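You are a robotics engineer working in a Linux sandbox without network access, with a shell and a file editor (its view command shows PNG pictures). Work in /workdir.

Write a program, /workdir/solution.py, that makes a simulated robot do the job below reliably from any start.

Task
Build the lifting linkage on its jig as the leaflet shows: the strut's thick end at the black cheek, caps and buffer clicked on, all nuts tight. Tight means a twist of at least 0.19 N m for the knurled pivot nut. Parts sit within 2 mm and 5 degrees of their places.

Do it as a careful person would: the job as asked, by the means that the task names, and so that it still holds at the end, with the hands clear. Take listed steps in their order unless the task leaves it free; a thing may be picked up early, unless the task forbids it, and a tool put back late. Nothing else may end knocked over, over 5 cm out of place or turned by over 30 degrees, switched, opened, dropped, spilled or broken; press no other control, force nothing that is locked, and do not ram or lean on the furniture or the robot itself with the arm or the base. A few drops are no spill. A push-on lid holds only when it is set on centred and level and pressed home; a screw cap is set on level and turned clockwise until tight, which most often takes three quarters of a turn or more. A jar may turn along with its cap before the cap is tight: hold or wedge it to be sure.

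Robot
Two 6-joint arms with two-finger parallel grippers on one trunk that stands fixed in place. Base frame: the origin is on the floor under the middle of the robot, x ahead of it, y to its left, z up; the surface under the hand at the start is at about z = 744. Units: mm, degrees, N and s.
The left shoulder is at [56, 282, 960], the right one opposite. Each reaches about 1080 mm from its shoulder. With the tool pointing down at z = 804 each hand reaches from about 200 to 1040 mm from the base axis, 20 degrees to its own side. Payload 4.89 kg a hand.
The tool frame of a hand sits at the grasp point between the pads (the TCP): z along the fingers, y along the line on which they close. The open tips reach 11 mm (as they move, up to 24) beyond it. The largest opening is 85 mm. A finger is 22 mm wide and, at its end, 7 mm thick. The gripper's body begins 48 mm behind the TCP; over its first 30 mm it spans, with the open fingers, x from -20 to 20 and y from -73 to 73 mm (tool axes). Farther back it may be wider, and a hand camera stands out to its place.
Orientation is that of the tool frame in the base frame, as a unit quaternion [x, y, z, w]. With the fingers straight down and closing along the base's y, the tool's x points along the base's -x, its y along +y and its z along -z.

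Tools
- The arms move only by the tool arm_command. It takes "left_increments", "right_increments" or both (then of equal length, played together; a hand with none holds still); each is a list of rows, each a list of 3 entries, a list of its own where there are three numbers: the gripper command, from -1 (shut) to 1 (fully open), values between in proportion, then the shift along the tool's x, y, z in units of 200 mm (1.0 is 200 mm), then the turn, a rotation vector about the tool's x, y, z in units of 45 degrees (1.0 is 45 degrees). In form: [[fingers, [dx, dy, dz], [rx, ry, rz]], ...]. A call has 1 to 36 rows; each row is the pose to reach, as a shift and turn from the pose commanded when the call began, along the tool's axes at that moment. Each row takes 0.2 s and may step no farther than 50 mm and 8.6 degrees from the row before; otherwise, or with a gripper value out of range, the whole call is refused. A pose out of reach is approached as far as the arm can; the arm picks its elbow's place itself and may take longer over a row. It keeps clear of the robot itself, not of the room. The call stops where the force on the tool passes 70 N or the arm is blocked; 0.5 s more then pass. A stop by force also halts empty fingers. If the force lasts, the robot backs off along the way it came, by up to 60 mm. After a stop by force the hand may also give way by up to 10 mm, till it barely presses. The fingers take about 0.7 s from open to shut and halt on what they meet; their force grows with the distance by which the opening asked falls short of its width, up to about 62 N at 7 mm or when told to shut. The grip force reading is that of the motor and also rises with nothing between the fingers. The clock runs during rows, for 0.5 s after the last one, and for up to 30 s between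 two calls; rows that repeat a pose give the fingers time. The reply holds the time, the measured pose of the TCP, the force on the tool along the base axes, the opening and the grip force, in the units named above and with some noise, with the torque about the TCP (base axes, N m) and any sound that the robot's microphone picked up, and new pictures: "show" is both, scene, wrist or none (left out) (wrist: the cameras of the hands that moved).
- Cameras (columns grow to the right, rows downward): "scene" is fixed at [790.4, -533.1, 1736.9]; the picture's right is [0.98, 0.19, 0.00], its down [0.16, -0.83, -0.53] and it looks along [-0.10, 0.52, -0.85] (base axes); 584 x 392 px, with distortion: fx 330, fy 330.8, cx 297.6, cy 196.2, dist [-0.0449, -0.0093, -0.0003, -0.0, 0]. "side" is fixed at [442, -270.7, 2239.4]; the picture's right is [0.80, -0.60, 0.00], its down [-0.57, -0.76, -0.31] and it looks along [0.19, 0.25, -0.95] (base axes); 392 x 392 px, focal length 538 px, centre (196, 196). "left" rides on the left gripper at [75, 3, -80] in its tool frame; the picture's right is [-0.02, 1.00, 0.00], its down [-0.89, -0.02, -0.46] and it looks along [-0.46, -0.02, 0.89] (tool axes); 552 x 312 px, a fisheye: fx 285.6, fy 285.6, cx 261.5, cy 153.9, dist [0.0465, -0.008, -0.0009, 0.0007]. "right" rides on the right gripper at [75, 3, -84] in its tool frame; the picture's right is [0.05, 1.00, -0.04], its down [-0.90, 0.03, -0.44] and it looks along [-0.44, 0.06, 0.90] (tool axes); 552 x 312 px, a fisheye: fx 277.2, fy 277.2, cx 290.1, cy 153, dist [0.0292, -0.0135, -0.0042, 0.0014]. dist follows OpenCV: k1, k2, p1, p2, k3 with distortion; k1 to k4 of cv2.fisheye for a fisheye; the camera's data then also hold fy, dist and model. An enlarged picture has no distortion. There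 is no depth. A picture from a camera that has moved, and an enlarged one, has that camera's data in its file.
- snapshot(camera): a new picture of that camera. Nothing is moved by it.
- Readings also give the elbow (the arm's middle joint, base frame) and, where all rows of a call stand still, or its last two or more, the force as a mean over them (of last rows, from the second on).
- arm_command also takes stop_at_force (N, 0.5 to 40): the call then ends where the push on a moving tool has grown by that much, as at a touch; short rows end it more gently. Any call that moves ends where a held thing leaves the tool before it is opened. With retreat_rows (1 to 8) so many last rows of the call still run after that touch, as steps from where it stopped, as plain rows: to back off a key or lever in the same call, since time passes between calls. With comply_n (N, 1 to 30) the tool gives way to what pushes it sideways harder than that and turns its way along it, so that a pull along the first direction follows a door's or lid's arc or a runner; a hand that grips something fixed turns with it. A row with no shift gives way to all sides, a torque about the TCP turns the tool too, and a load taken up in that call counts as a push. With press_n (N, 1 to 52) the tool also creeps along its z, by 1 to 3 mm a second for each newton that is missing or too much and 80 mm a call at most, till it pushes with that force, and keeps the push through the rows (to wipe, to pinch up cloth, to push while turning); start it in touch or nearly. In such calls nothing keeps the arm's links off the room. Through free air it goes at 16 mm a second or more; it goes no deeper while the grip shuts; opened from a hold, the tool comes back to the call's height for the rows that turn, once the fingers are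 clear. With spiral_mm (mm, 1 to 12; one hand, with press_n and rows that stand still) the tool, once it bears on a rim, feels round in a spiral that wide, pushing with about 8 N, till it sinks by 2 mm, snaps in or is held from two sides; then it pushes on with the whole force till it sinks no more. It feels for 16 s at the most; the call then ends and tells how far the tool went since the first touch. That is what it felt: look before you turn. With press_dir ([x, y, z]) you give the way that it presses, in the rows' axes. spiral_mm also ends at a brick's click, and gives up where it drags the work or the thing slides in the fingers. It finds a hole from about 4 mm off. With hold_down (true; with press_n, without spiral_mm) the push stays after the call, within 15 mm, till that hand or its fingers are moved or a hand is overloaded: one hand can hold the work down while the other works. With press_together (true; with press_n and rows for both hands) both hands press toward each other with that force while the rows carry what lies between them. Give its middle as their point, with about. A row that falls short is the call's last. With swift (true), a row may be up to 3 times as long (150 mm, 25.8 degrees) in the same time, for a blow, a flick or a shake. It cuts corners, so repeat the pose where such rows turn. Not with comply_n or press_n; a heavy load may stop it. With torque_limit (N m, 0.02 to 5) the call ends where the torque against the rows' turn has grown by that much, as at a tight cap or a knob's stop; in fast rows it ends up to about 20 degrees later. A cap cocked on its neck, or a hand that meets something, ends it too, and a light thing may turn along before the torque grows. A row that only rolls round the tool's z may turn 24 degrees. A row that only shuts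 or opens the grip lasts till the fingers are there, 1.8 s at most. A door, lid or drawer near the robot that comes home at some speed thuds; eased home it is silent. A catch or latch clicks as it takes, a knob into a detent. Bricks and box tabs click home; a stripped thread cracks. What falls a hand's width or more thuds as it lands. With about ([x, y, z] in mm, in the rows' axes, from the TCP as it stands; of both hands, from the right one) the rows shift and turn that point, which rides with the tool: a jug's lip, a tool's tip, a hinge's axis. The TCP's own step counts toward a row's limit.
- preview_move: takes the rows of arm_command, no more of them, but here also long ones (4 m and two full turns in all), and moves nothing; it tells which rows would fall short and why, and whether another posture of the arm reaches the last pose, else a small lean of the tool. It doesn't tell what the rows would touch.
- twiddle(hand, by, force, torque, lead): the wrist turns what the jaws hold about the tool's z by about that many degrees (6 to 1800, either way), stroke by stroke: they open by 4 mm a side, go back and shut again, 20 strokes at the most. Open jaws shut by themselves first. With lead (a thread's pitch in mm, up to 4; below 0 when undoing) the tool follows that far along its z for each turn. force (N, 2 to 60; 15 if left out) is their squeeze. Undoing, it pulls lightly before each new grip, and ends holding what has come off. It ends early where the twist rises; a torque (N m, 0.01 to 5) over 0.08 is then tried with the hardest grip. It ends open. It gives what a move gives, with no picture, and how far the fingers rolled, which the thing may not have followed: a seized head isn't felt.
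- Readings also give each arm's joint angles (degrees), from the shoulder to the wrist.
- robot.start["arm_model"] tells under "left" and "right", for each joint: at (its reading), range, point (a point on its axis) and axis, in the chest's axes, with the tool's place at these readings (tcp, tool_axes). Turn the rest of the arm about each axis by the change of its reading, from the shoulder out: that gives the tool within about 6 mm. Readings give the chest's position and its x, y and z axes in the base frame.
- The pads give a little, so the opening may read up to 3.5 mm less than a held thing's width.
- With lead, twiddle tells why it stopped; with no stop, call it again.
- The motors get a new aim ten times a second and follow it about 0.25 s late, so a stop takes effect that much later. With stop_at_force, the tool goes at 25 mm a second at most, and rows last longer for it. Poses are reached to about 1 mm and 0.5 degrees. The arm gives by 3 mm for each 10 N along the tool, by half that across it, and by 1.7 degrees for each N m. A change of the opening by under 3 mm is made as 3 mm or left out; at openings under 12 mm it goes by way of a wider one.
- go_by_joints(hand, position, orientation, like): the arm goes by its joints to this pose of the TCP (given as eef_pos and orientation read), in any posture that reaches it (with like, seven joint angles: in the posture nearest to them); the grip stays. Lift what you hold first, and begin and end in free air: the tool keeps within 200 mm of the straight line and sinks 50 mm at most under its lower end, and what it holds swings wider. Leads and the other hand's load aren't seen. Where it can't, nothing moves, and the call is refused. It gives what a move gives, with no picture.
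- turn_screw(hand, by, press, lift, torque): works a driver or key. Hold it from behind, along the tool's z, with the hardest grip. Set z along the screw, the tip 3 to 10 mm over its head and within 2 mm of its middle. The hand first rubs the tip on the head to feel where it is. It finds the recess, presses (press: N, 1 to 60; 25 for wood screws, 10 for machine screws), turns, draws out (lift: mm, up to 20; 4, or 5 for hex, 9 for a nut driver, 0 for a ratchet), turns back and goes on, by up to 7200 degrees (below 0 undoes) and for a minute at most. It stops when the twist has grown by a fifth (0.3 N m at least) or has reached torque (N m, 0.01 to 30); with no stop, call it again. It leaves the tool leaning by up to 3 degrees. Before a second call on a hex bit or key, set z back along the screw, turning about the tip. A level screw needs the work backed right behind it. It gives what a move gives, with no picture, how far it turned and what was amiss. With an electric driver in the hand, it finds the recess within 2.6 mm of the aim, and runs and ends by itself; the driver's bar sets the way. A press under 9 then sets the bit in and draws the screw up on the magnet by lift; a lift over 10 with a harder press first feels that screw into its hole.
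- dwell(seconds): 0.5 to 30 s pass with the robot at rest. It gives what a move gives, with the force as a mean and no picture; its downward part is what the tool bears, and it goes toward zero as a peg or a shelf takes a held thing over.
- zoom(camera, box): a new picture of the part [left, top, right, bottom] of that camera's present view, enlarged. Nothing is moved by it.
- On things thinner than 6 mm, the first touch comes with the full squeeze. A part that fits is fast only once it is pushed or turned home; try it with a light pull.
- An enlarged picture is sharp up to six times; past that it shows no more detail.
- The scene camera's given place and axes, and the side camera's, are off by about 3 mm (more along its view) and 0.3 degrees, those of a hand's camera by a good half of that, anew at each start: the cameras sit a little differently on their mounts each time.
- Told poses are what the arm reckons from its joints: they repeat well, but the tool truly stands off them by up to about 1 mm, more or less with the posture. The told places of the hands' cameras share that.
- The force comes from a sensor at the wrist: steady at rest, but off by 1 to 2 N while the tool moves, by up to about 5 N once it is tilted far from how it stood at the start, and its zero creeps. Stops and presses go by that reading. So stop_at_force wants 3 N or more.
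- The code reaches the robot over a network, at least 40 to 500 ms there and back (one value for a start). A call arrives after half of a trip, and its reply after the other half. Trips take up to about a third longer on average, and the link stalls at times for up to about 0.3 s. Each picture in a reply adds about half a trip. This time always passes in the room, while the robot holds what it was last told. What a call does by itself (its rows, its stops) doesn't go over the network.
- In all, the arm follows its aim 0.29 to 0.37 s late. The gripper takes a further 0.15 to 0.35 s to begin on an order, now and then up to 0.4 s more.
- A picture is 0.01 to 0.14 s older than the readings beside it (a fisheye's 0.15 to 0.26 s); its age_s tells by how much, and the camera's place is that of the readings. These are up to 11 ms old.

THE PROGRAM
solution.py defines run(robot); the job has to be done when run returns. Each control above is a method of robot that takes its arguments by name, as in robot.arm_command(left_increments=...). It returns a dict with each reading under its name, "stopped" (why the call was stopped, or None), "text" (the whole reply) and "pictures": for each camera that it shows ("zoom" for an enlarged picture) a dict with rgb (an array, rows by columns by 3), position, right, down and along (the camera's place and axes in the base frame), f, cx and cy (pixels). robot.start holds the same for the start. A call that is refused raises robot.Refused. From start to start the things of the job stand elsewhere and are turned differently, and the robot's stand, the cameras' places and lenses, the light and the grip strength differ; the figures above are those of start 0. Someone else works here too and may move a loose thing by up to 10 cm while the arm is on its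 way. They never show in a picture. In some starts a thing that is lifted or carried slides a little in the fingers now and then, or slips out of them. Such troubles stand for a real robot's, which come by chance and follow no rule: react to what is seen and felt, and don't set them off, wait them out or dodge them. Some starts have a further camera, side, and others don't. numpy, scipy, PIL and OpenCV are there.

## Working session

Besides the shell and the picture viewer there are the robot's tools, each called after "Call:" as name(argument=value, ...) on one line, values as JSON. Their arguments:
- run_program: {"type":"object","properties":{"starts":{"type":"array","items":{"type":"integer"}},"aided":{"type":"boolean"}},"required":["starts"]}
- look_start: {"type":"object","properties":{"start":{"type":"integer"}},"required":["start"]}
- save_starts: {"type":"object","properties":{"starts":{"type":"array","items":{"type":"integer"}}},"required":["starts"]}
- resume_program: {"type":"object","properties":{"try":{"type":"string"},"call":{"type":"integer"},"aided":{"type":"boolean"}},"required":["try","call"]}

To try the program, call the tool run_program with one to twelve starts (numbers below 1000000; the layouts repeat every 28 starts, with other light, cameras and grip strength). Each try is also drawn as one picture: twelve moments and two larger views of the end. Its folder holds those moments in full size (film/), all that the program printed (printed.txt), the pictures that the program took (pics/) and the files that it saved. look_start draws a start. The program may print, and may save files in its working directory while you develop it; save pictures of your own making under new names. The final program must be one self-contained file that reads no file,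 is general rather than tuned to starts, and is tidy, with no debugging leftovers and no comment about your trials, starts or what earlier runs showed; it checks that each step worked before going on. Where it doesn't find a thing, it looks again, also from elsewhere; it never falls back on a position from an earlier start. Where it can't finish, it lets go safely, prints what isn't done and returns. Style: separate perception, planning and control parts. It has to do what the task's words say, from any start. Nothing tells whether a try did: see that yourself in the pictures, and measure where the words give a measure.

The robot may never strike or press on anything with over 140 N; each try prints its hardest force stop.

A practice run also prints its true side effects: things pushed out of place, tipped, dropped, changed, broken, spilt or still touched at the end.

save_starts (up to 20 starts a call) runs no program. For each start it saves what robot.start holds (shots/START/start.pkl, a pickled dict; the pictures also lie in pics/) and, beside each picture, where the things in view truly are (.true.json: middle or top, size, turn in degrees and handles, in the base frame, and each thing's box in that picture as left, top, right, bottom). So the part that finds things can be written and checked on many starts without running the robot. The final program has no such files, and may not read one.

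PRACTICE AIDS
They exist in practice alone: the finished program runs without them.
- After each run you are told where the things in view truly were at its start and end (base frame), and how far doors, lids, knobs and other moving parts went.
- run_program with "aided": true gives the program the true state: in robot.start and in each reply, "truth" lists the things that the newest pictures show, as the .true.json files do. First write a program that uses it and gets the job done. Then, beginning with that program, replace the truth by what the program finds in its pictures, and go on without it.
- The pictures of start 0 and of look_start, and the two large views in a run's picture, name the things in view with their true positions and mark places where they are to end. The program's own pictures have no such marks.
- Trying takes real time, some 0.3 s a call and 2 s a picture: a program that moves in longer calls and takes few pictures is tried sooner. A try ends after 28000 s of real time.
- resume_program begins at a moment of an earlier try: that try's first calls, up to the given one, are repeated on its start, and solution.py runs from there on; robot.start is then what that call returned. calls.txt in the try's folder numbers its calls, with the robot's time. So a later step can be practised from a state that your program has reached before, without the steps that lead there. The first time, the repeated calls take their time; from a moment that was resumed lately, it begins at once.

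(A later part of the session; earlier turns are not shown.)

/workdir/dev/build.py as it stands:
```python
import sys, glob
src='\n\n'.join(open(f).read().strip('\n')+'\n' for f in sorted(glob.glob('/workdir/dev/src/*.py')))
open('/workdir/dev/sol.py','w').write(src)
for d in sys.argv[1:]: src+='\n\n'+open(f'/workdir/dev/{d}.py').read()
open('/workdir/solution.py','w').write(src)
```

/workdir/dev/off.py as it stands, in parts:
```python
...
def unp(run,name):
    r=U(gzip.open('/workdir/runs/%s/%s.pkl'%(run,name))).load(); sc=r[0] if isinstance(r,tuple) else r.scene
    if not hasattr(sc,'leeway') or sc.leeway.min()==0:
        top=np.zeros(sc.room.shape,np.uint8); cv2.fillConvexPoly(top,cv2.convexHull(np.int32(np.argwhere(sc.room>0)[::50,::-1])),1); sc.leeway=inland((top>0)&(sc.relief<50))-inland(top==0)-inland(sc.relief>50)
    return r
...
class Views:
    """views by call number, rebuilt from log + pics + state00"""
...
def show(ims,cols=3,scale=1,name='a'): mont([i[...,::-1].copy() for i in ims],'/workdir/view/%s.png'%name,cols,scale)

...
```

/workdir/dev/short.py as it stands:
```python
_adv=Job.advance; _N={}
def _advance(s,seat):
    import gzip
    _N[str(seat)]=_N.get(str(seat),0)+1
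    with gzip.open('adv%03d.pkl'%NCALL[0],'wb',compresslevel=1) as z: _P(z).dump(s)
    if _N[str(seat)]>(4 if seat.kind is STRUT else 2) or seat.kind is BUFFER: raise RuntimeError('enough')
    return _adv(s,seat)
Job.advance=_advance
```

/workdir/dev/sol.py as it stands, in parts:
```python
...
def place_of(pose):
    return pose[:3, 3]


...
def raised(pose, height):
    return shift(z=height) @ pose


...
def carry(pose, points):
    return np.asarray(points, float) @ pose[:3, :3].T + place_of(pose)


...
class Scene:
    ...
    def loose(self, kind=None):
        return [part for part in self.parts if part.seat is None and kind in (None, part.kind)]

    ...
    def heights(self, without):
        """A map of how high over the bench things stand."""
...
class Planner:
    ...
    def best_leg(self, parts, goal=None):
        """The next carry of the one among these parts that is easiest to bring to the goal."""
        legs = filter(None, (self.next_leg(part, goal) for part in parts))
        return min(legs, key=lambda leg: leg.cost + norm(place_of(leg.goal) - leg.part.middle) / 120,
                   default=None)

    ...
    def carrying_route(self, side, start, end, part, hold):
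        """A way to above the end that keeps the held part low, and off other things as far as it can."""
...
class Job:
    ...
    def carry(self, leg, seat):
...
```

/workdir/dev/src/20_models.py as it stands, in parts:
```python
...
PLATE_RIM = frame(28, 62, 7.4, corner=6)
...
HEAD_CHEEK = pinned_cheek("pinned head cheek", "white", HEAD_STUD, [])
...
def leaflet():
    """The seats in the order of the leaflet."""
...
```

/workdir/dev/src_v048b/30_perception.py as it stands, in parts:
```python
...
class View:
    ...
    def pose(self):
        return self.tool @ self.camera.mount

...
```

```bash
cd /workdir/dev && sed -i 's/>(4 if seat.kind is STRUT else 2) or seat.kind is BUFFER/>(8 if seat.kind is STRUT else 4) or seat.kind is CAP/' short.py && python3 build.py dbg short && grep -n -E "TROUBLE|LEG" ../runs/048_start49/log.txt | grep -v "no way" | cut -c1-150 | head -30; cat t24.py
```

```text
45: LEG right pinned column cheek last cost 4.9 w 56 [ 924. -414.  739.] [ 0. -0. 51.] -> [851.2  20.1 748.7] [ -0.  -0. -10.]
79: LEG left pinned head cheek last cost 28.2 w 12 [972. 130. 739.] [-29.  -4. -82.] -> [ 800.6 -255.2  748.7] [ -5. -30. -10.]
148: LEG right outer head cheek stop cost 0.7 w 56 [ 799. -547.  751.] [-1. -2. 44.] -> [ 694.6 -500.1  738.7] [ -0.  -0. -10.]
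187: LEG right gas strut last cost 3.3 w 19 [ 594. -336.  760.] [-0. -1. 59.] -> [ 825.9 -117.5  767.7] [ -0.  -0. -96.]
191:TROUBLE Trouble ('the gas strut is not where it was seen',)
200: LEG right gas strut stop cost 48.6 w 19 [ 585. -334.  754.] [ 4. 14. 63.] -> [ 622.  -120.7  748.3] [-5. -9. 63.]
257: LEG right gas strut last cost 8.6 w 19 [ 624. -120.  748.] [-3. -8. 64.] -> [ 825.9 -117.5  767.7] [ 1. 10. 84.]
261:TROUBLE Trouble ('the gas strut is not where it was seen',)
270: LEG right gas strut last cost 9.7 w 19 [ 624. -120.  750.] [ 9. 14. 64.] -> [ 825.9 -117.5  767.7] [ -1. -10.  84.]
274:TROUBLE Trouble ('the gas strut is not where it was seen',)
283: LEG right gas strut last cost 12.7 w 19 [ 623. -120.  748.] [ 8. 15. 63.] -> [ 825.9 -117.5  767.7] [ -2. -20.  84.]
313: LEG right gas strut last cost 27.2 w 19 [ 626. -118.  750.] [ 5. 14. 66.] -> [ 825.9 -117.5  767.7] [ -5. -50.  84.]
317:TROUBLE Trouble ('the gas strut is not where it was seen',)
396: LEG right gas strut last cost 14.0 w 19 [ 609. -107.  748.] [ 4.  6. 63.] -> [ 825.9 -117.5  767.7] [ -3. -30.  84.]
401: LEG left gas strut stop cost 51.3 w 19 [ 608. -108.  749.] [   5.   11. -117.] -> [826.8 329.7 748.3] [ 10.  -2. -10.]
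413:TROUBLE Trouble ('the gas strut is not in the fingers',)
425: LEG left gas strut stop cost 49.6 w 19 [ 604. -106.  749.] [   2.    4. -117.] -> [826.8 329.7 748.3] [ 10.  -2. -10.]
456: LEG left gas strut last cost 8.2 w 19 [828. 332. 748.] [  7.  -1. -10.] -> [ 825.9 -117.5  767.7] [ -1. -10. -96.]
from off import *
runs=sys.argv[1:] or [d.split('/')[-2] for d in sorted(glob.glob('/workdir/runs/04[1278]*/state00.pkl')+glob.glob('/workdir/runs/036*/state00.pkl'))]
for run in runs:
    try:
        W=Views(run); sc=W.job.scene; ns=sorted(W.info)[2:14]; sv=Survey([W[n] for n in ns])
    except Exception as e: print(run,'no pics'); continue
    s=sc.loose(STRUT); true=s[0].pose if s and int(run.split('start')[1])%28!=21 else shift(584.5,-333.5,753.5)@turn(z=-117.5)
    t=time.time(); fits=sv.find(STRUT,sc.bench+np.array(STRUT.rests))
    ok=[abs(carry(f.pose,[(-122,0,0),(122,0,0)])-carry(true,[(-122,0,0),(122,0,0)])).max() for f in fits]
    good=[f.support for f,o in zip(fits,ok) if o<6]; bad=[(round(f.support,2),round(o)) for f,o in zip(fits,ok) if o>=6]
    print(run,int(run.split('start')[1])%28,'good',np.round(good[:1],2),len(good),'bad',bad[:2],'z %.0f pitch %.1f'%(true[2,3]-sc.bench,np.degrees(true[2,0])),flush=True)
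```

Call:
run_program(starts=[21,49,77])

```text
start 21: the program ran to its end; ended at 353 s after 169 calls; force stops 0; side effects: none; picture: runs/049_start21/film.png
truly, at the start (base frame, mm): pinned column cheek middle [924.0, -415.0, 767.0], turned -39.0 degrees; outer column cheek middle [883.0, 249.0, 755.0], turned -80.0 degrees; flanged bush middle [658.0, -231.0, 752.0], turned -127.0 degrees; flanged bush middle [680.0, -166.0, 752.0], turned -96.0 degrees; pinned head cheek middle [971.0, 128.0, 767.0], turned -172.0 degrees; outer head cheek middle [798.0, -548.0, 755.0], turned -46.0 degrees; flanged bush middle [723.0, -399.0, 752.0], turned -59.0 degrees; flanged bush middle [575.0, -113.0, 752.0], turned 105.0 degrees; gas strut middle [584.0, -333.0, 754.0], turned -118.0 degrees; linkage bar middle [642.0, 111.0, 750.0], turned -110.0 degrees; linkage bar middle [735.0, 77.0, 750.0], turned -106.0 degrees; eye cap middle [709.0, -332.0, 744.0], turned -106.0 degrees; knurled pivot nut middle [669.0, 309.0, 745.0], turned -83.0 degrees; knurled pivot nut middle [777.0, 287.0, 745.0], turned -54.0 degrees; eye cap middle [676.0, -327.0, 744.0], turned -105.0 degrees; knurled pivot nut middle [681.0, -614.0, 745.0], turned 43.0 degrees
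truly, at the end (base frame, mm): pinned column cheek middle [851.0, 20.0, 777.0], turned -100.0 degrees; outer column cheek middle [883.0, 249.0, 755.0], turned -80.0 degrees; flanged bush middle [658.0, -231.0, 752.0], turned -127.0 degrees; flanged bush middle [680.0, -166.0, 752.0], turned -96.0 degrees; pinned head cheek middle [799.0, -255.0, 777.0], turned -101.0 degrees; outer head cheek middle [798.0, -548.0, 755.0], turned -46.0 degrees; flanged bush middle [723.0, -399.0, 752.0], turned -59.0 degrees; flanged bush middle [575.0, -113.0, 752.0], turned 105.0 degrees; gas strut middle [826.0, -117.0, 768.0], turned -96.0 degrees; linkage bar middle [642.0, 111.0, 750.0], turned -110.0 degrees; linkage bar middle [735.0, 77.0, 750.0], turned -106.0 degrees; eye cap middle [709.0, -332.0, 744.0], turned -106.0 degrees; knurled pivot nut middle [669.0, 309.0, 745.0], turned -83.0 degrees; knurled pivot nut middle [777.0, 287.0, 745.0], turned -54.0 degrees; eye cap middle [676.0, -327.0, 744.0], turned -105.0 degrees; knurled pivot nut middle [681.0, -614.0, 745.0], turned 43.0 degrees
Stopped: enough. Not done: eye cap on the column stud, eye cap on the head stud, buffer on its peg, flanged bush on the rear column pin, flanged bush on the front column pin, flanged bush on the rear head pin, flanged bush on the front head pin, linkage bar on the rear bushes, linkage bar on the front bushes, outer column cheek on its pins, outer head cheek on its pins, knurled pivot nut on the rear column pin, knurled pivot nut on the front column pin, knurled pivot nut on the rear head pin, knurled pivot nut on the front head pin.

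start 49: the program ran to its end; ended at 359 s after 186 calls; force stops 0; side effects: none; picture: runs/049_start49/film.png
truly, at the start (base frame, mm): pinned column cheek middle [924.0, -415.0, 767.0], turned -39.0 degrees; outer column cheek middle [883.0, 249.0, 755.0], turned -80.0 degrees; flanged bush middle [657.0, -230.0, 752.0], turned -127.0 degrees; flanged bush middle [680.0, -166.0, 752.0], turned -96.0 degrees; pinned head cheek middle [971.0, 128.0, 767.0], turned -172.0 degrees; outer head cheek middle [798.0, -548.0, 755.0], turned -46.0 degrees; flanged bush middle [723.0, -399.0, 752.0], turned -59.0 degrees; flanged bush middle [575.0, -113.0, 752.0], turned 105.0 degrees; gas strut middle [585.0, -334.0, 754.0], turned -117.0 degrees; linkage bar middle [642.0, 111.0, 750.0], turned -110.0 degrees; linkage bar middle [735.0, 77.0, 750.0], turned -106.0 degrees; eye cap middle [709.0, -332.0, 744.0], turned -106.0 degrees; knurled pivot nut middle [669.0, 309.0, 745.0], turned -83.0 degrees; knurled pivot nut middle [777.0, 287.0, 745.0], turned -54.0 degrees; eye cap middle [676.0, -327.0, 744.0], turned -105.0 degrees; knurled pivot nut middle [681.0, -614.0, 745.0], turned 43.0 degrees
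truly, at the end (base frame, mm): pinned column cheek middle [851.0, 20.0, 777.0], turned -101.0 degrees; outer column cheek middle [883.0, 249.0, 755.0], turned -80.0 degrees; flanged bush middle [657.0, -230.0, 752.0], turned -127.0 degrees; flanged bush middle [680.0, -166.0, 752.0], turned -96.0 degrees; pinned head cheek middle [800.0, -256.0, 777.0], turned -101.0 degrees; outer head cheek middle [798.0, -548.0, 755.0], turned -46.0 degrees; flanged bush middle [723.0, -399.0, 752.0], turned -59.0 degrees; flanged bush middle [575.0, -113.0, 752.0], turned 105.0 degrees; gas strut middle [826.0, -118.0, 768.0], turned -96.0 degrees; linkage bar middle [642.0, 111.0, 750.0], turned -110.0 degrees; linkage bar middle [735.0, 77.0, 750.0], turned -106.0 degrees; eye cap middle [709.0, -332.0, 744.0], turned -106.0 degrees; knurled pivot nut middle [669.0, 309.0, 745.0], turned -83.0 degrees; knurled pivot nut middle [777.0, 287.0, 745.0], turned -54.0 degrees; eye cap middle [676.0, -327.0, 744.0], turned -105.0 degrees; knurled pivot nut middle [681.0, -614.0, 745.0], turned 43.0 degrees
Stopped: enough. Not done: eye cap on the column stud, eye cap on the head stud, buffer on its peg, flanged bush on the rear column pin, flanged bush on the front column pin, flanged bush on the rear head pin, flanged bush on the front head pin, linkage bar on the rear bushes, linkage bar on the front bushes, outer column cheek on its pins, outer head cheek on its pins, knurled pivot nut on the rear column pin, knurled pivot nut on the front column pin, knurled pivot nut on the rear head pin, knurled pivot nut on the front head pin.

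start 77: the program ran to its end; ended at 787 s after 386 calls; force stops 0; side effects: none; picture: runs/049_start77/film.png
truly, at the start (base frame, mm): pinned column cheek middle [924.0, -415.0, 767.0], turned -39.0 degrees; outer column cheek middle [883.0, 249.0, 755.0], turned -80.0 degrees; flanged bush middle [656.0, -230.0, 752.0], turned -127.0 degrees; flanged bush middle [680.0, -166.0, 752.0], turned -96.0 degrees; pinned head cheek middle [971.0, 128.0, 767.0], turned -172.0 degrees; outer head cheek middle [798.0, -548.0, 755.0], turned -46.0 degrees; flanged bush middle [723.0, -399.0, 752.0], turned -59.0 degrees; flanged bush middle [575.0, -113.0, 752.0], turned 105.0 degrees; gas strut middle [584.0, -334.0, 754.0], turned -117.0 degrees; linkage bar middle [642.0, 111.0, 750.0], turned -110.0 degrees; linkage bar middle [735.0, 77.0, 750.0], turned -106.0 degrees; eye cap middle [709.0, -332.0, 744.0], turned -106.0 degrees; knurled pivot nut middle [669.0, 309.0, 745.0], turned -83.0 degrees; knurled pivot nut middle [777.0, 287.0, 745.0], turned -54.0 degrees; eye cap middle [676.0, -327.0, 744.0], turned -105.0 degrees; knurled pivot nut middle [681.0, -614.0, 745.0], turned 43.0 degrees
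truly, at the end (base frame, mm): pinned column cheek middle [856.0, 47.0, 765.0], turned 79.0 degrees; outer column cheek middle [883.0, 249.0, 755.0], turned -80.0 degrees; flanged bush middle [662.0, -232.0, 752.0], turned -126.0 degrees; flanged bush middle [680.0, -166.0, 752.0], turned -96.0 degrees; pinned head cheek middle [799.0, -256.0, 777.0], turned -101.0 degrees; outer head cheek middle [692.0, -499.0, 743.0], turned -101.0 degrees; flanged bush middle [723.0, -399.0, 752.0], turned -59.0 degrees; flanged bush middle [575.0, -113.0, 752.0], turned 105.0 degrees; gas strut middle [825.0, -118.0, 763.0], turned -96.0 degrees; linkage bar middle [642.0, 111.0, 750.0], turned -110.0 degrees; linkage bar middle [732.0, 78.0, 750.0], turned -108.0 degrees; eye cap middle [709.0, -332.0, 744.0], turned -106.0 degrees; knurled pivot nut middle [669.0, 309.0, 745.0], turned -83.0 degrees; knurled pivot nut middle [777.0, 287.0, 745.0], turned -54.0 degrees; eye cap middle [676.0, -327.0, 744.0], turned -105.0 degrees; knurled pivot nut middle [681.0, -614.0, 745.0], turned 43.0 degrees
Setback with the pinned head cheek in its pocket: the pinned head cheek has turned in the fingers.
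Setback with the gas strut on the studs: the right arm was stopped (stopped in row 4 (right hand): the held thing left the tool).
Setback with the gas strut on the studs: the gas strut is not in its seat.
Setback with the gas strut on the studs: the gas strut is not in its seat.
Setback with the gas strut on the studs: the gas strut is not in its seat.
Stopped: enough. Not done: gas strut on the studs, eye cap on the column stud, eye cap on the head stud, buffer on its peg, flanged bush on the rear column pin, flanged bush on the front column pin, flanged bush on the rear head pin, flanged bush on the front head pin, linkage bar on the rear bushes, linkage bar on the front bushes, outer column cheek on its pins, outer head cheek on its pins, knurled pivot nut on the rear column pin, knurled pivot nut on the front column pin, knurled pivot nut on the rear head pin, knurled pivot nut on the front head pin.
```

```bash
cd /workdir && python3 tools/sum.py 049 | cut -c1-1200; grep -n -E "TROUBLE|LEG|SEAT|SUSP" runs/049_start77/log.txt | grep -v "no way" | cut -c1-170; for s in 21 49; do grep -E "LEG.*strut" runs/049_start$s/log.txt; done
```

```text
049_start21 0:slid F7 0.70>0.61 [-0.57 -0.02 0.66] [ 0.12 -0.13 -0.02]; 0:slid F9 0.66>0.56 [-0.67 0.03 0.74] [ 0. -0.16 -0.01]; 1:stop(pinned,32); 2:stop(gas,20); END real 331 cpu 59 mem 492
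049_start49 1:stop(pinned,32); 2:stop(gas,28); 2:slid F83 0.70>0.56 [-3.05 0.26 3.9 ] [-0.02 -1.25 0.24]; END real 347 cpu 58 mem 504
049_start77 1:stop(pinned,33); 1:slid F22 0.35>0.17 [8.54 0.34 9.97] [-0.53 5.53 -0.15]; 1:T'the pinned head cheek has turned in the fingers',); 1:slid F24 0.40>0.23 [-0.7 0.05 10.98] [-0.05 19.35 -0.21]; 1:stop(pinned,34); 2:stop(gas,25); 2:SLIP; 2:stop(gas,18); 2:stop(gas,17); 2:T'the gas strut is not in its seat',); 2:stop(outer,1); 2:T'the gas strut is not in its seat',); END real 717 cpu 148 mem 514
35:SEAT 0 pinned column cheek in its pocket call 58 cpu 35 {'snapshot': 2, 'arm_command': 59, 'zoom': 18} t= 116.9
37: LEG right pinned column cheek last cost 6.6 w 56 [ 924. -416.  739.] [-0. -0. 51.] -> [851.2  20.1 749. ] [ -0.  -0. -11.]
66:SEAT 1 pinned head cheek in its pocket call 77 cpu 36 {'snapshot': 2, 'arm_command': 92, 'zoom': 26} t= 162.8
69: LEG left pinned head cheek stop cost 33.0 w 12 [970. 128. 739.] [ -9. -12. -37.] -> [ 825.3 -117.5  749. ] [  8. -12.  34.]
86:TROUBLE Trouble ('the pinned head cheek has turned in the fingers',)
97:   SUSPECTS 101 [[963.0, 121.0, 745.0], [1051.0, 122.0, 766.0], [1055.0, 142.0, 766.0], [1019.0, 23.0, 779.0]]
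102: LEG left pinned head cheek stop cost 33.6 w 12 [964. 121. 744.] [ -4. -14.   2.] -> [809.3 -94.1 749. ] [  0. -15.   2.]
123: LEG right pinned head cheek last cost 6.2 w 56 [809. -94. 749.] [ -0.  -0. -88.] -> [ 799.3 -255.1  749. ] [ -0.  -0. -11.]
151:SEAT 2 gas strut on the studs call 140 cpu 48 {'snapshot': 2, 'arm_command': 168, 'zoom': 48} t= 286.7
153: LEG right gas strut last cost 3.9 w 19 [ 584. -335.  753.] [-2.  1. 63.] -> [ 825.3 -117.5  768. ] [-0. -0. 84.]
176: LEG right gas strut stop cost 24.8 w 19 [ 584. -334.  753.] [ 5. 19. 63.] -> [ 825.3 -117.5  766. ] [ -7. -19.  70.]
213:TROUBLE Trouble ('the right arm was stopped (stopped in row 4 (right hand): the held thing left the tool)',)
219:   SUSPECTS 166 [[560.0, -320.0, 753.0], [610.0, -243.0, 755.0], [727.0, -127.0, 779.0]]
242: LEG right gas strut stop cost 18.5 w 19 [ 560. -319.  752.] [ 4.  5. 56.] -> [ 825.3 -117.5  766. ] [-3. -9. 70.]
265: LEG right gas strut stop cost 16.7 w 19 [ 561. -320.  752.] [ 4.  4. 56.] -> [ 825.3 -117.5  766. ] [-0. -0. 70.]
310:   SUSPECTS 199 [[819.0, -123.0, 761.0], [732.0, -212.0, 740.0], [773.0, 18.0, 740.0]]
333: LEG right gas strut last cost 5.6 w 19 [ 820. -122.  759.] [-1.  0. 70.] -> [ 825.3 -117.5  768. ] [-0. -0. 84.]
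397:   SUSPECTS 245 [[824.0, -120.0, 765.0], [773.0, 18.0, 740.0]]
443:TROUBLE Trouble ('the gas strut is not in its seat',)
457:   SUSPECTS 283 [[825.0, -119.0, 762.0], [824.0, -27.0, 764.0]]
502: LEG right outer head cheek stop cost 0.7 w 56 [ 798. -549.  751.] [-1. -1. 44.] -> [ 692.  -499.4  739. ] [ -0.  -0. -11.]
536:   SUSPECTS 335 [[825.0, -119.0, 762.0], [824.0, -27.0, 763.0], [774.0, 18.0, 739.0]]
572:   SUSPECTS 357 [[824.0, -120.0, 764.0], [732.0, -212.0, 740.0], [773.0, 18.0, 740.0]]
595:TROUBLE Trouble ('the gas strut is not in its seat',)
609:   SUSPECTS 379 [[825.0, -119.0, 763.0], [731.0, -212.0, 740.0]]
632:TROUBLE Trouble ('the gas strut is not in its seat',)
 LEG right gas strut last cost 3.7 w 19 [ 584. -334.  752.] [-1.  1. 62.] -> [ 825.1 -117.3  767.6] [ 0. -0. 84.]
 LEG right gas strut stop cost 20.1 w 19 [ 584. -333.  752.] [-6. -8. 62.] -> [ 825.1 -117.3  765.6] [ 3.  9. 70.]
 LEG right gas strut last cost 6.1 w 19 [ 827. -120.  761.] [ 2.  5. 70.] -> [ 825.1 -117.3  767.6] [ 0. -0. 84.]
 LEG right gas strut last cost 3.9 w 19 [ 585. -334.  754.] [-2.  1. 62.] -> [ 825.7 -117.3  767.7] [-0. -0. 84.]
 LEG right gas strut stop cost 27.6 w 19 [ 585. -333.  753.] [ 4. 15. 62.] -> [ 825.7 -117.3  765.7] [-10. -28.  70.]
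 LEG right gas strut last cost 5.2 w 19 [ 828. -115.  761.] [-1. -1. 70.] -> [ 825.7 -117.3  767.7] [-0. -0. 84.]
```

View /workdir/runs/049_start77/film.png

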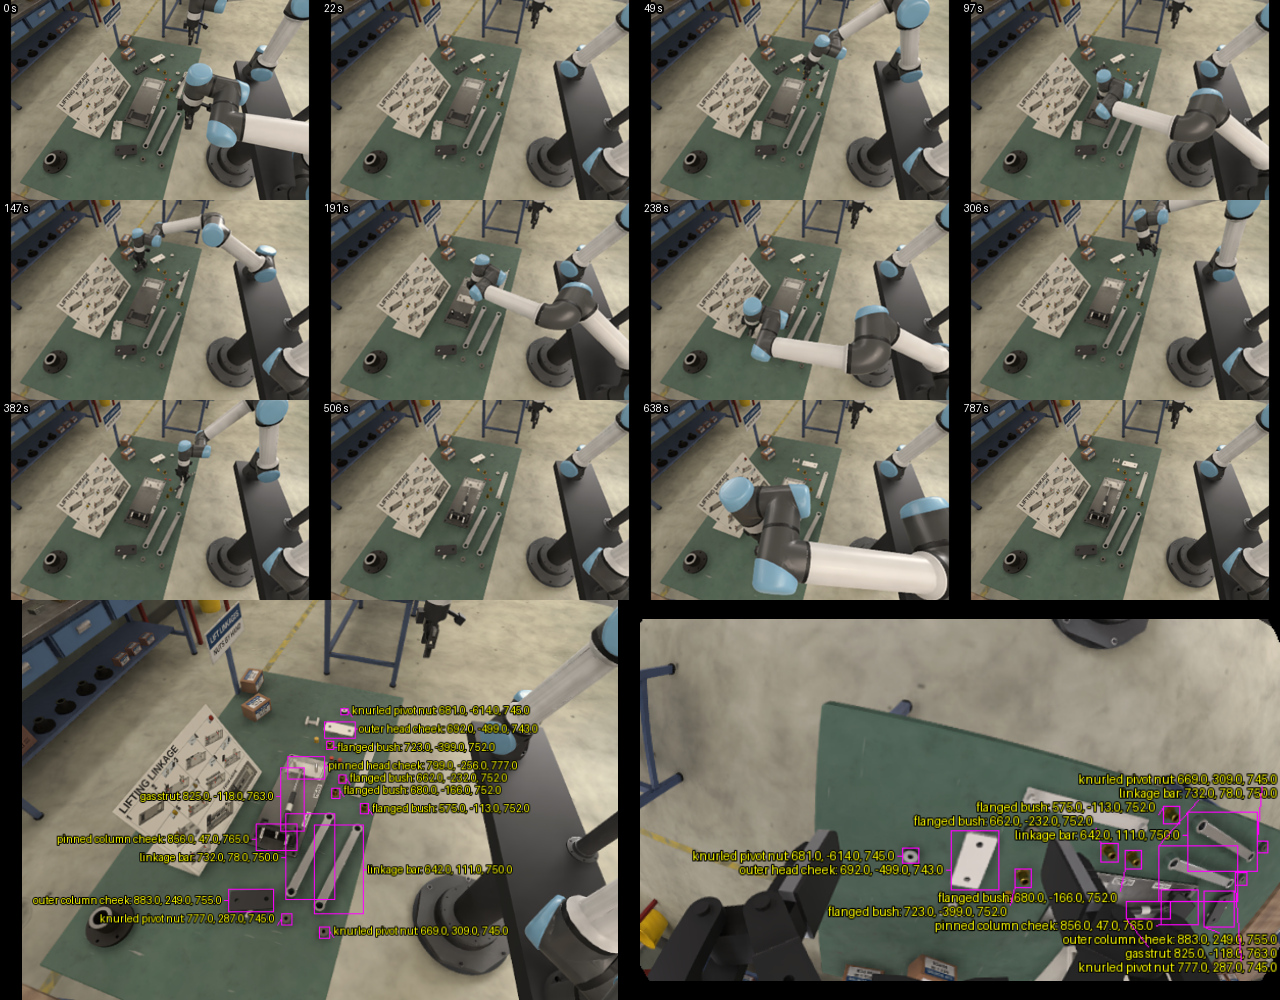

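```bash
cd /workdir && sed -n 66,150p runs/049_start77/log.txt | cut -c1-190
```

```text
SEAT 1 pinned head cheek in its pocket call 77 cpu 36 {'snapshot': 2, 'arm_command': 92, 'zoom': 26} t= 162.8
TROUBLE Trouble ('there is no way to its seat',)
  #78 arm r rows 21  t 170.0 r4 p [419.1, -559.6, 1088.7] F [-0.2, 0.0, 1.2] M [-0.01, -0.01, -0.02] o 63.2 0.1 
 LEG left pinned head cheek stop cost 33.0 w 12 [970. 128. 739.] [ -9. -12. -37.] -> [ 825.3 -117.5  749. ] [  8. -12.  34.]
  #79 arm l rows 21  t 175.6 r3 p [960.9, 171.5, 848.2] F [-0.2, -0.1, -0.8] M [-0.01, -0.03, 0.0] o 18.7 0.4 
   F13 locate sup 0.76 n 343 [ 0.5   0.42 -0.29] [-0.06 -0.02 -0.18]
   F14 locate sup 0.76 n 328 [ 0.  0. -0.] [-0.  0.  0.]
  #81 arm l rows 5  t 177.6 r1 p [963.7, 171.9, 806.1] F [-0.8, 0.4, -0.3] M [-0.07, -0.11, -0.01] o 18.7 0.0 
   F15 locate sup 0.76 n 532 [-0.06  0.01  0.04] [-0.02  0.02  0.  ]
   F16 locate sup 0.78 n 191 [-0.13  0.07  0.11] [-0.  0.  0.]
  #83 arm l rows 6 {'stop_at_force': 6.0} t 179.9 r1 p [962.0, 172.5, 784.1] F [-0.4, 0.3, 0.0] M [-0.05, -0.04, 0.0] o 18.7 0.1 
  #84 arm l rows 2  t 181.8 r1 p [962.0, 172.4, 784.2] F [0.0, 0.0, -0.2] M [0.06, -0.09, -0.03] o 12.1 96.3 
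   F17 check_hold sup 0.64 n 167 [-0.4   0.02 -0.  ] [-0.02 -0.21  0.35]
   F18 check_hold sup 0.64 n 167 [-0.35  0.01 -0.1 ] [-0.07 -0.24  0.35]
  #86 arm l rows 5  t 183.9 r1 p [962.3, 172.7, 808.9] F [-1.2, 0.0, -3.1] M [0.09, -0.15, 0.01] o 12.1 96.1 
   F19 check_hold sup 0.64 n 164 [-0.06 -0.03 -0.  ] [-0.01  0.01  0.02]
   F20 check_hold sup 0.64 n 164 [ 0.   -0.01 -0.1 ] [-0.03 -0.    0.02]
  #88 arm l rows 28  t 190.6 r5 p [780.7, -112.2, 817.3] F [-0.1, 0.4, 0.7] M [-0.06, 0.06, -0.01] o 9.5 38.4 
   F21 check_hold sup 0.17 n 143 [-0.11 -0.01 -0.  ] [ 0.02 -0.11 -0.09]
   F22 check_hold sup 0.35 n 143 [8.54 0.34 9.97] [-0.53  5.53 -0.15]
TROUBLE Trouble ('the pinned head cheek has turned in the fingers',)
  #90 arm l rows 6  t 192.8 r2 p [780.1, -112.1, 856.4] F [0.4, 0.4, -2.5] M [-0.05, 0.16, -0.02] o 9.5 96.4 
  #91 arm l rows 29  t 199.5 r7 p [961.7, 173.2, 816.7] F [-1.2, 0.8, 1.9] M [0.2, -0.06, -0.01] o 9.5 97.0 
   F23 check_hold sup 0.23 n 143 [0.2  0.16 0.  ] [ 0.27 -0.23 -0.13]
   F24 check_hold sup 0.40 n 143 [-0.7   0.05 10.98] [-0.05 19.35 -0.21]
  #93 arm l rows 8 {'stop_at_force': 5.0} t 201.0 r1 p [961.0, 173.1, 815.8] F [-0.4, -0.3, -2.8] M [0.16, -0.05, 0.01] o 9.5 96.8 stopped in row 3 (left hand): the force on the tool changed
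  #94 arm l rows 2  t 202.6 r1 p [961.2, 173.0, 816.1] F [-0.9, -0.2, -0.7] M [-0.02, -0.14, 0.01] o 18.4 0.2 
  #95 arm l rows 5  t 204.3 r1 p [961.2, 173.1, 851.6] F [-0.7, 0.2, -1.2] M [-0.06, -0.12, -0.02] o 18.4 0.1 
  #96 arm l rows 12  t 208.1 r2 p [810.6, 94.3, 1039.2] F [0.3, 0.3, -0.7] M [-0.05, 0.05, -0.01] o 85.1 0.2 
  #98 arm l rows 8  t 210.7 r1 p [840.5, 218.9, 1038.8] F [0.0, 0.4, -0.7] M [-0.07, 0.01, 0.02] o 85.1 0.0 
  #100 arm l rows 6  t 212.8 r1 p [871.0, 187.8, 1038.9] F [-0.6, 1.2, -0.8] M [-0.18, -0.09, -0.01] o 85.1 0.0 
   SUSPECTS 101 [[963.0, 121.0, 745.0], [1051.0, 122.0, 766.0], [1055.0, 142.0, 766.0], [1019.0, 23.0, 779.0]]
  #102 arm l rows 18  t 221.1 r4 p [967.9, 221.1, 872.4] F [-1.6, -0.2, -1.8] M [-0.09, -0.21, 0.08] o 85.1 0.1 
  #104 arm l rows 17  t 225.5 r2 p [916.7, 144.2, 898.4] F [0.3, 0.6, -0.5] M [-0.08, 0.03, -0.01] o 85.1 0.1 
  #106 arm l rows 13  t 229.1 r2 p [897.6, 64.6, 881.8] F [0.9, 0.8, 0.3] M [-0.11, 0.12, 0.0] o 85.1 0.1 
   F25 identify [103, 105, 107]
 LEG left pinned head cheek stop cost 33.6 w 12 [964. 121. 744.] [ -4. -14.   2.] -> [809.3 -94.1 749. ] [  0. -15.   2.]
  #108 arm l rows 14  t 237.9 r4 p [960.4, 168.8, 851.1] F [0.0, -0.6, -0.3] M [0.07, -0.01, 0.0] o 18.4 0.0 
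   F26 locate sup 0.78 n 369 [ 0.15  0.25 -0.12] [0.05 0.02 0.05]
   F27 locate sup 0.78 n 366 [-0.01 -0.    0.01] [ 0. -0. -0.]
  #110 arm l rows 5  t 240.0 r1 p [960.1, 167.7, 807.2] F [-0.4, -0.1, -0.3] M [0.0, -0.08, -0.01] o 18.4 0.1 
   F28 locate sup 0.73 n 736 [-0.08  0.    0.11] [ 0.03 -0.01  0.01]
   F29 locate sup 0.69 n 367 [-0.07 -0.01  0.07] [ 0.  0. -0.]
  #112 arm l rows 6 {'stop_at_force': 6.0} t 242.2 r1 p [960.2, 167.0, 786.7] F [-0.1, 0.5, 0.0] M [-0.07, -0.02, -0.01] o 18.4 0.1 
  #113 arm l rows 2  t 244.0 r1 p [960.2, 167.0, 786.9] F [-0.2, 0.7, 0.1] M [-0.17, -0.02, 0.0] o 12.1 96.4 
   F30 check_hold sup 0.61 n 356 [-0.1   0.43  0.  ] [ 0.05 -0.41  0.  ]
   F31 check_hold sup 0.61 n 356 [-0.12  0.42  0.02] [ 0.05 -0.43  0.02]
  #115 arm l rows 5  t 246.1 r2 p [960.0, 167.3, 811.1] F [0.0, 0.0, -3.2] M [0.09, -0.02, -0.01] o 12.1 96.0 
   F32 check_hold sup 0.62 n 357 [-0.02  0.05 -0.  ] [0.07 0.04 0.08]
   F33 check_hold sup 0.62 n 357 [-0.02  0.05 -0.01] [0.07 0.03 0.07]
  #117 arm l rows 19  t 251.0 r4 p [805.9, -53.7, 831.6] F [0.8, 0.1, -2.6] M [0.09, 0.11, -0.01] o 12.1 96.2 
   F34 check_hold sup 0.62 n 357 [ 0.03 -0.02  0.  ] [-0.   -0.05 -0.02]
   F35 check_hold sup 0.62 n 357 [-0.03 -0.02  0.07] [ 0.04 -0.03  0.02]
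  #119 arm l rows 10 {'stop_at_force': 5.0} t 254.1 r2 p [804.7, -52.5, 795.1] F [0.0, 0.0, 0.9] M [0.17, 0.08, -0.02] o 12.1 96.5 
  #120 arm l rows 2  t 256.0 r1 p [804.5, -52.3, 795.1] F [0.0, -0.2, -0.3] M [0.03, -0.01, 0.0] o 18.7 0.3 
  #121 arm l rows 5  t 257.8 r1 p [804.6, -52.1, 828.9] F [0.6, 0.4, -0.4] M [-0.05, 0.07, -0.03] o 18.7 0.1 
  #122 arm l rows 21  t 263.0 r2 p [417.8, 557.5, 1092.1] F [0.1, -0.1, -0.3] M [0.01, 0.0, 0.0] o 18.7 0.0 
 LEG right pinned head cheek last cost 6.2 w 56 [809. -94. 749.] [ -0.  -0. -88.] -> [ 799.3 -255.1  749. ] [ -0.  -0. -11.]
  #123 arm r rows 20  t 267.8 r2 p [808.7, -94.4, 833.3] F [-1.1, 1.0, 1.0] M [-0.16, -0.17, 0.03] o 63.2 0.0 
   F36 locate sup 0.74 n 377 [-0.29 -0.97 -0.12] [ 0.04  0.06 -0.27]
   F37 locate sup 0.74 n 364 [-0.   -0.   -0.01] [ 0.  0. -0.]
  #125 arm r rows 5  t 269.9 r1 p [809.5, -95.6, 792.0] F [-0.1, 0.6, 0.7] M [-0.1, 0.0, 0.0] o 63.2 0.1 
   F38 locate sup 0.71 n 755 [0.05 0.09 0.11] [-0.02  0.01  0.  ]
   F39 locate sup 0.71 n 378 [0.05 0.14 0.1 ] [-0. -0. -0.]
  #127 arm r rows 6 {'stop_at_force': 6.0} t 272.1 r1 p [808.4, -94.5, 770.3] F [-0.7, 0.6, 1.5] M [-0.1, -0.11, 0.02] o 63.2 0.0 
  #128 arm r rows 2  t 274.1 r2 p [808.4, -94.6, 770.7] F [0.0, 0.5, 2.1] M [-0.2, 0.14, -0.02] o 56.0 92.9 
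   F40 check_hold sup 0.64 n 304 [ 0.07 -0.78 -0.  ] [-0.03 -0.3   0.11]
   F41 check_hold sup 0.66 n 304 [ 0.15 -0.79 -0.17] [-0.03 -0.3   0.1 ]
  #130 arm r rows 5  t 276.1 r2 p [808.6, -94.6, 795.2] F [-0.1, 0.5, -2.0] M [-0.05, -0.01, 0.01] o 56.0 92.8 
   F42 check_hold sup 0.63 n 315 [-0.02 -0.02 -0.  ] [-0.   -0.05  0.02]
   F43 check_hold sup 0.65 n 315 [ 0.07 -0.03 -0.18] [ 0.01 -0.05  0.01]
  #132 arm r rows 14  t 280.0 r3 p [798.9, -255.4, 793.0] F [0.0, 0.2, -2.8] M [-0.05, 0.0, 0.0] o 56.0 93.1 
   F44 check_hold sup 0.66 n 315 [-0.05  0.03 -0.  ] [-0.06  0.02 -0.04]
   F45 check_hold sup 0.69 n 315 [ 0.12  0.02 -0.19] [-0.05  0.07 -0.04]
   F46 locate_jig sup 0.93 n 79 [-0.19  0.07 -0.  ] [ 0.   -0.    0.02]
  #135 arm r rows 3  t 282.0 r1 p [798.9, -255.3, 780.1] F [-0.2, 0.1, -1.5] M [-0.02, -0.03, 0.03] o 56.0 93.6 
   gap 9.35
  #136 arm r rows 3 {'stop_at_force': 8.0} t 283.4 r1 p [799.2, -255.4, 770.9] F [0.2, 0.8, 0.7] M [-0.11, -0.19, 0.01] o 56.0 92.8 
   gap 0.15
   gap 0.15
   gap 0.15
  #137 arm r rows 2  t 284.9 r1 p [799.0, -255.3, 769.6] F [-0.1, -0.2, 1.1] M [0.02, -0.02, 0.01] o 63.2 0.0 
  #138 arm r rows 5  t 286.7 r1 p [799.2, -255.2, 804.4] F [0.0, 0.7, 0.8] M [-0.11, -0.02, -0.01] o 63.2 0.6 
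   F47 locate_jig sup 0.96 n 98 [-0.14 -0.21 -0.  ] [ 0.   -0.   -0.03]
   F48 looks_seated sup 0.68 n 378 [-0.02  0.08 -0.11] [-0.13 -0.05 -0.  ]
```

```bash
cd /workdir/dev && cat > t29.py <<'EOF'
from off import *
W=Views('049_start77')
ims=[W[n].rgb if hasattr(W[n],'rgb') else None for n in (87,89,92,97,99,101)]
job=unp('049_start77','state01'); sc=job.scene; pl=job.planner
p=sc.loose(HEAD_CHEEK)[0]; leg=pl.best_leg([p],sc.jig@leaflet()[1].pose)
hold=inv(leg.grasp.tool); a=raised(p.pose@leg.grasp.tool,25); b=raised(leg.goal@leg.grasp.tool,20)
path=pl.carrying_route(leg.side,a,b,p,hold)
H=sc.heights(p); im=np.dstack([np.uint8((H*4).clip(0,255))]*3).copy()
for q in path:
    pts=carry(q@hold,PLATE_RIM[:,:3])[:,:2]-sc.corner
    cv2.polylines(im,[cv2.convexHull(np.int32(pts))],True,(255,0,0),1); print(place_of(q@hold).round(),end=' ')
x0,y0=np.int32((600,-300)-sc.corner); im=im[y0:y0+560,x0:x0+560]
ims=[cv2.resize(np.uint8(i),(420,420)) for i in ims[:5]+[im]]
show(ims,3)
EOF
grep -n "class View" -A22 src/30_perception.py | head -40; python3 t29.py
```

```text
39:class View:
40-    """An enlarged picture from a hand's camera, with what is known of that hand."""
41-
42-    def __init__(self, picture, camera, opening):
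43-        self.camera = camera
44-        self.rgb = picture["rgb"]
45-        self.focal = picture["f"]
46-        self.middle = np.array([picture["cx"], picture["cy"]]) - 0.5
47-        self.tool = camera.told_pose(picture) @ inv(camera.told_mount)
48-        self.fingers = finger_solids(opening).at(self.tool)
49-
50-    @property
51-    def pose(self):
52-        return self.tool @ self.camera.mount
53-
54-    @cached_property
55-    def gradients(self):
56-        return gradients(self.rgb)
57-
58-    @cached_property
59-    def faint(self):
60-        """The gradient below which an edge is lost in the grain."""
61-        return max(2.0, 4 * float(np.median(np.sqrt((self.gradients[0][::4, ::4] ** 2).mean(2)))))
[970. 128. 770.] [970. 128. 771.] [954. 125. 771.] [937. 122. 772.] [921. 119. 772.] [905. 116. 773.] [889. 114. 773.] [873. 109. 781.] [857. 104. 786.] [841.  99. 803.] [826.  95. 821.] [810.  90. 822.] [794.  86. 822.] [792.  68. 822.] [790.  50. 822.] [787.  33. 822.] [785.  15. 822.] [782.  -2. 822.] [780. -20. 821.] [777. -37. 804.] [775. -54. 786.] [772. -71. 776.] [785. -83. 776.] [799. -95. 772.] [ 812. -106.  771.] [ 825. -118.  771.] 
```

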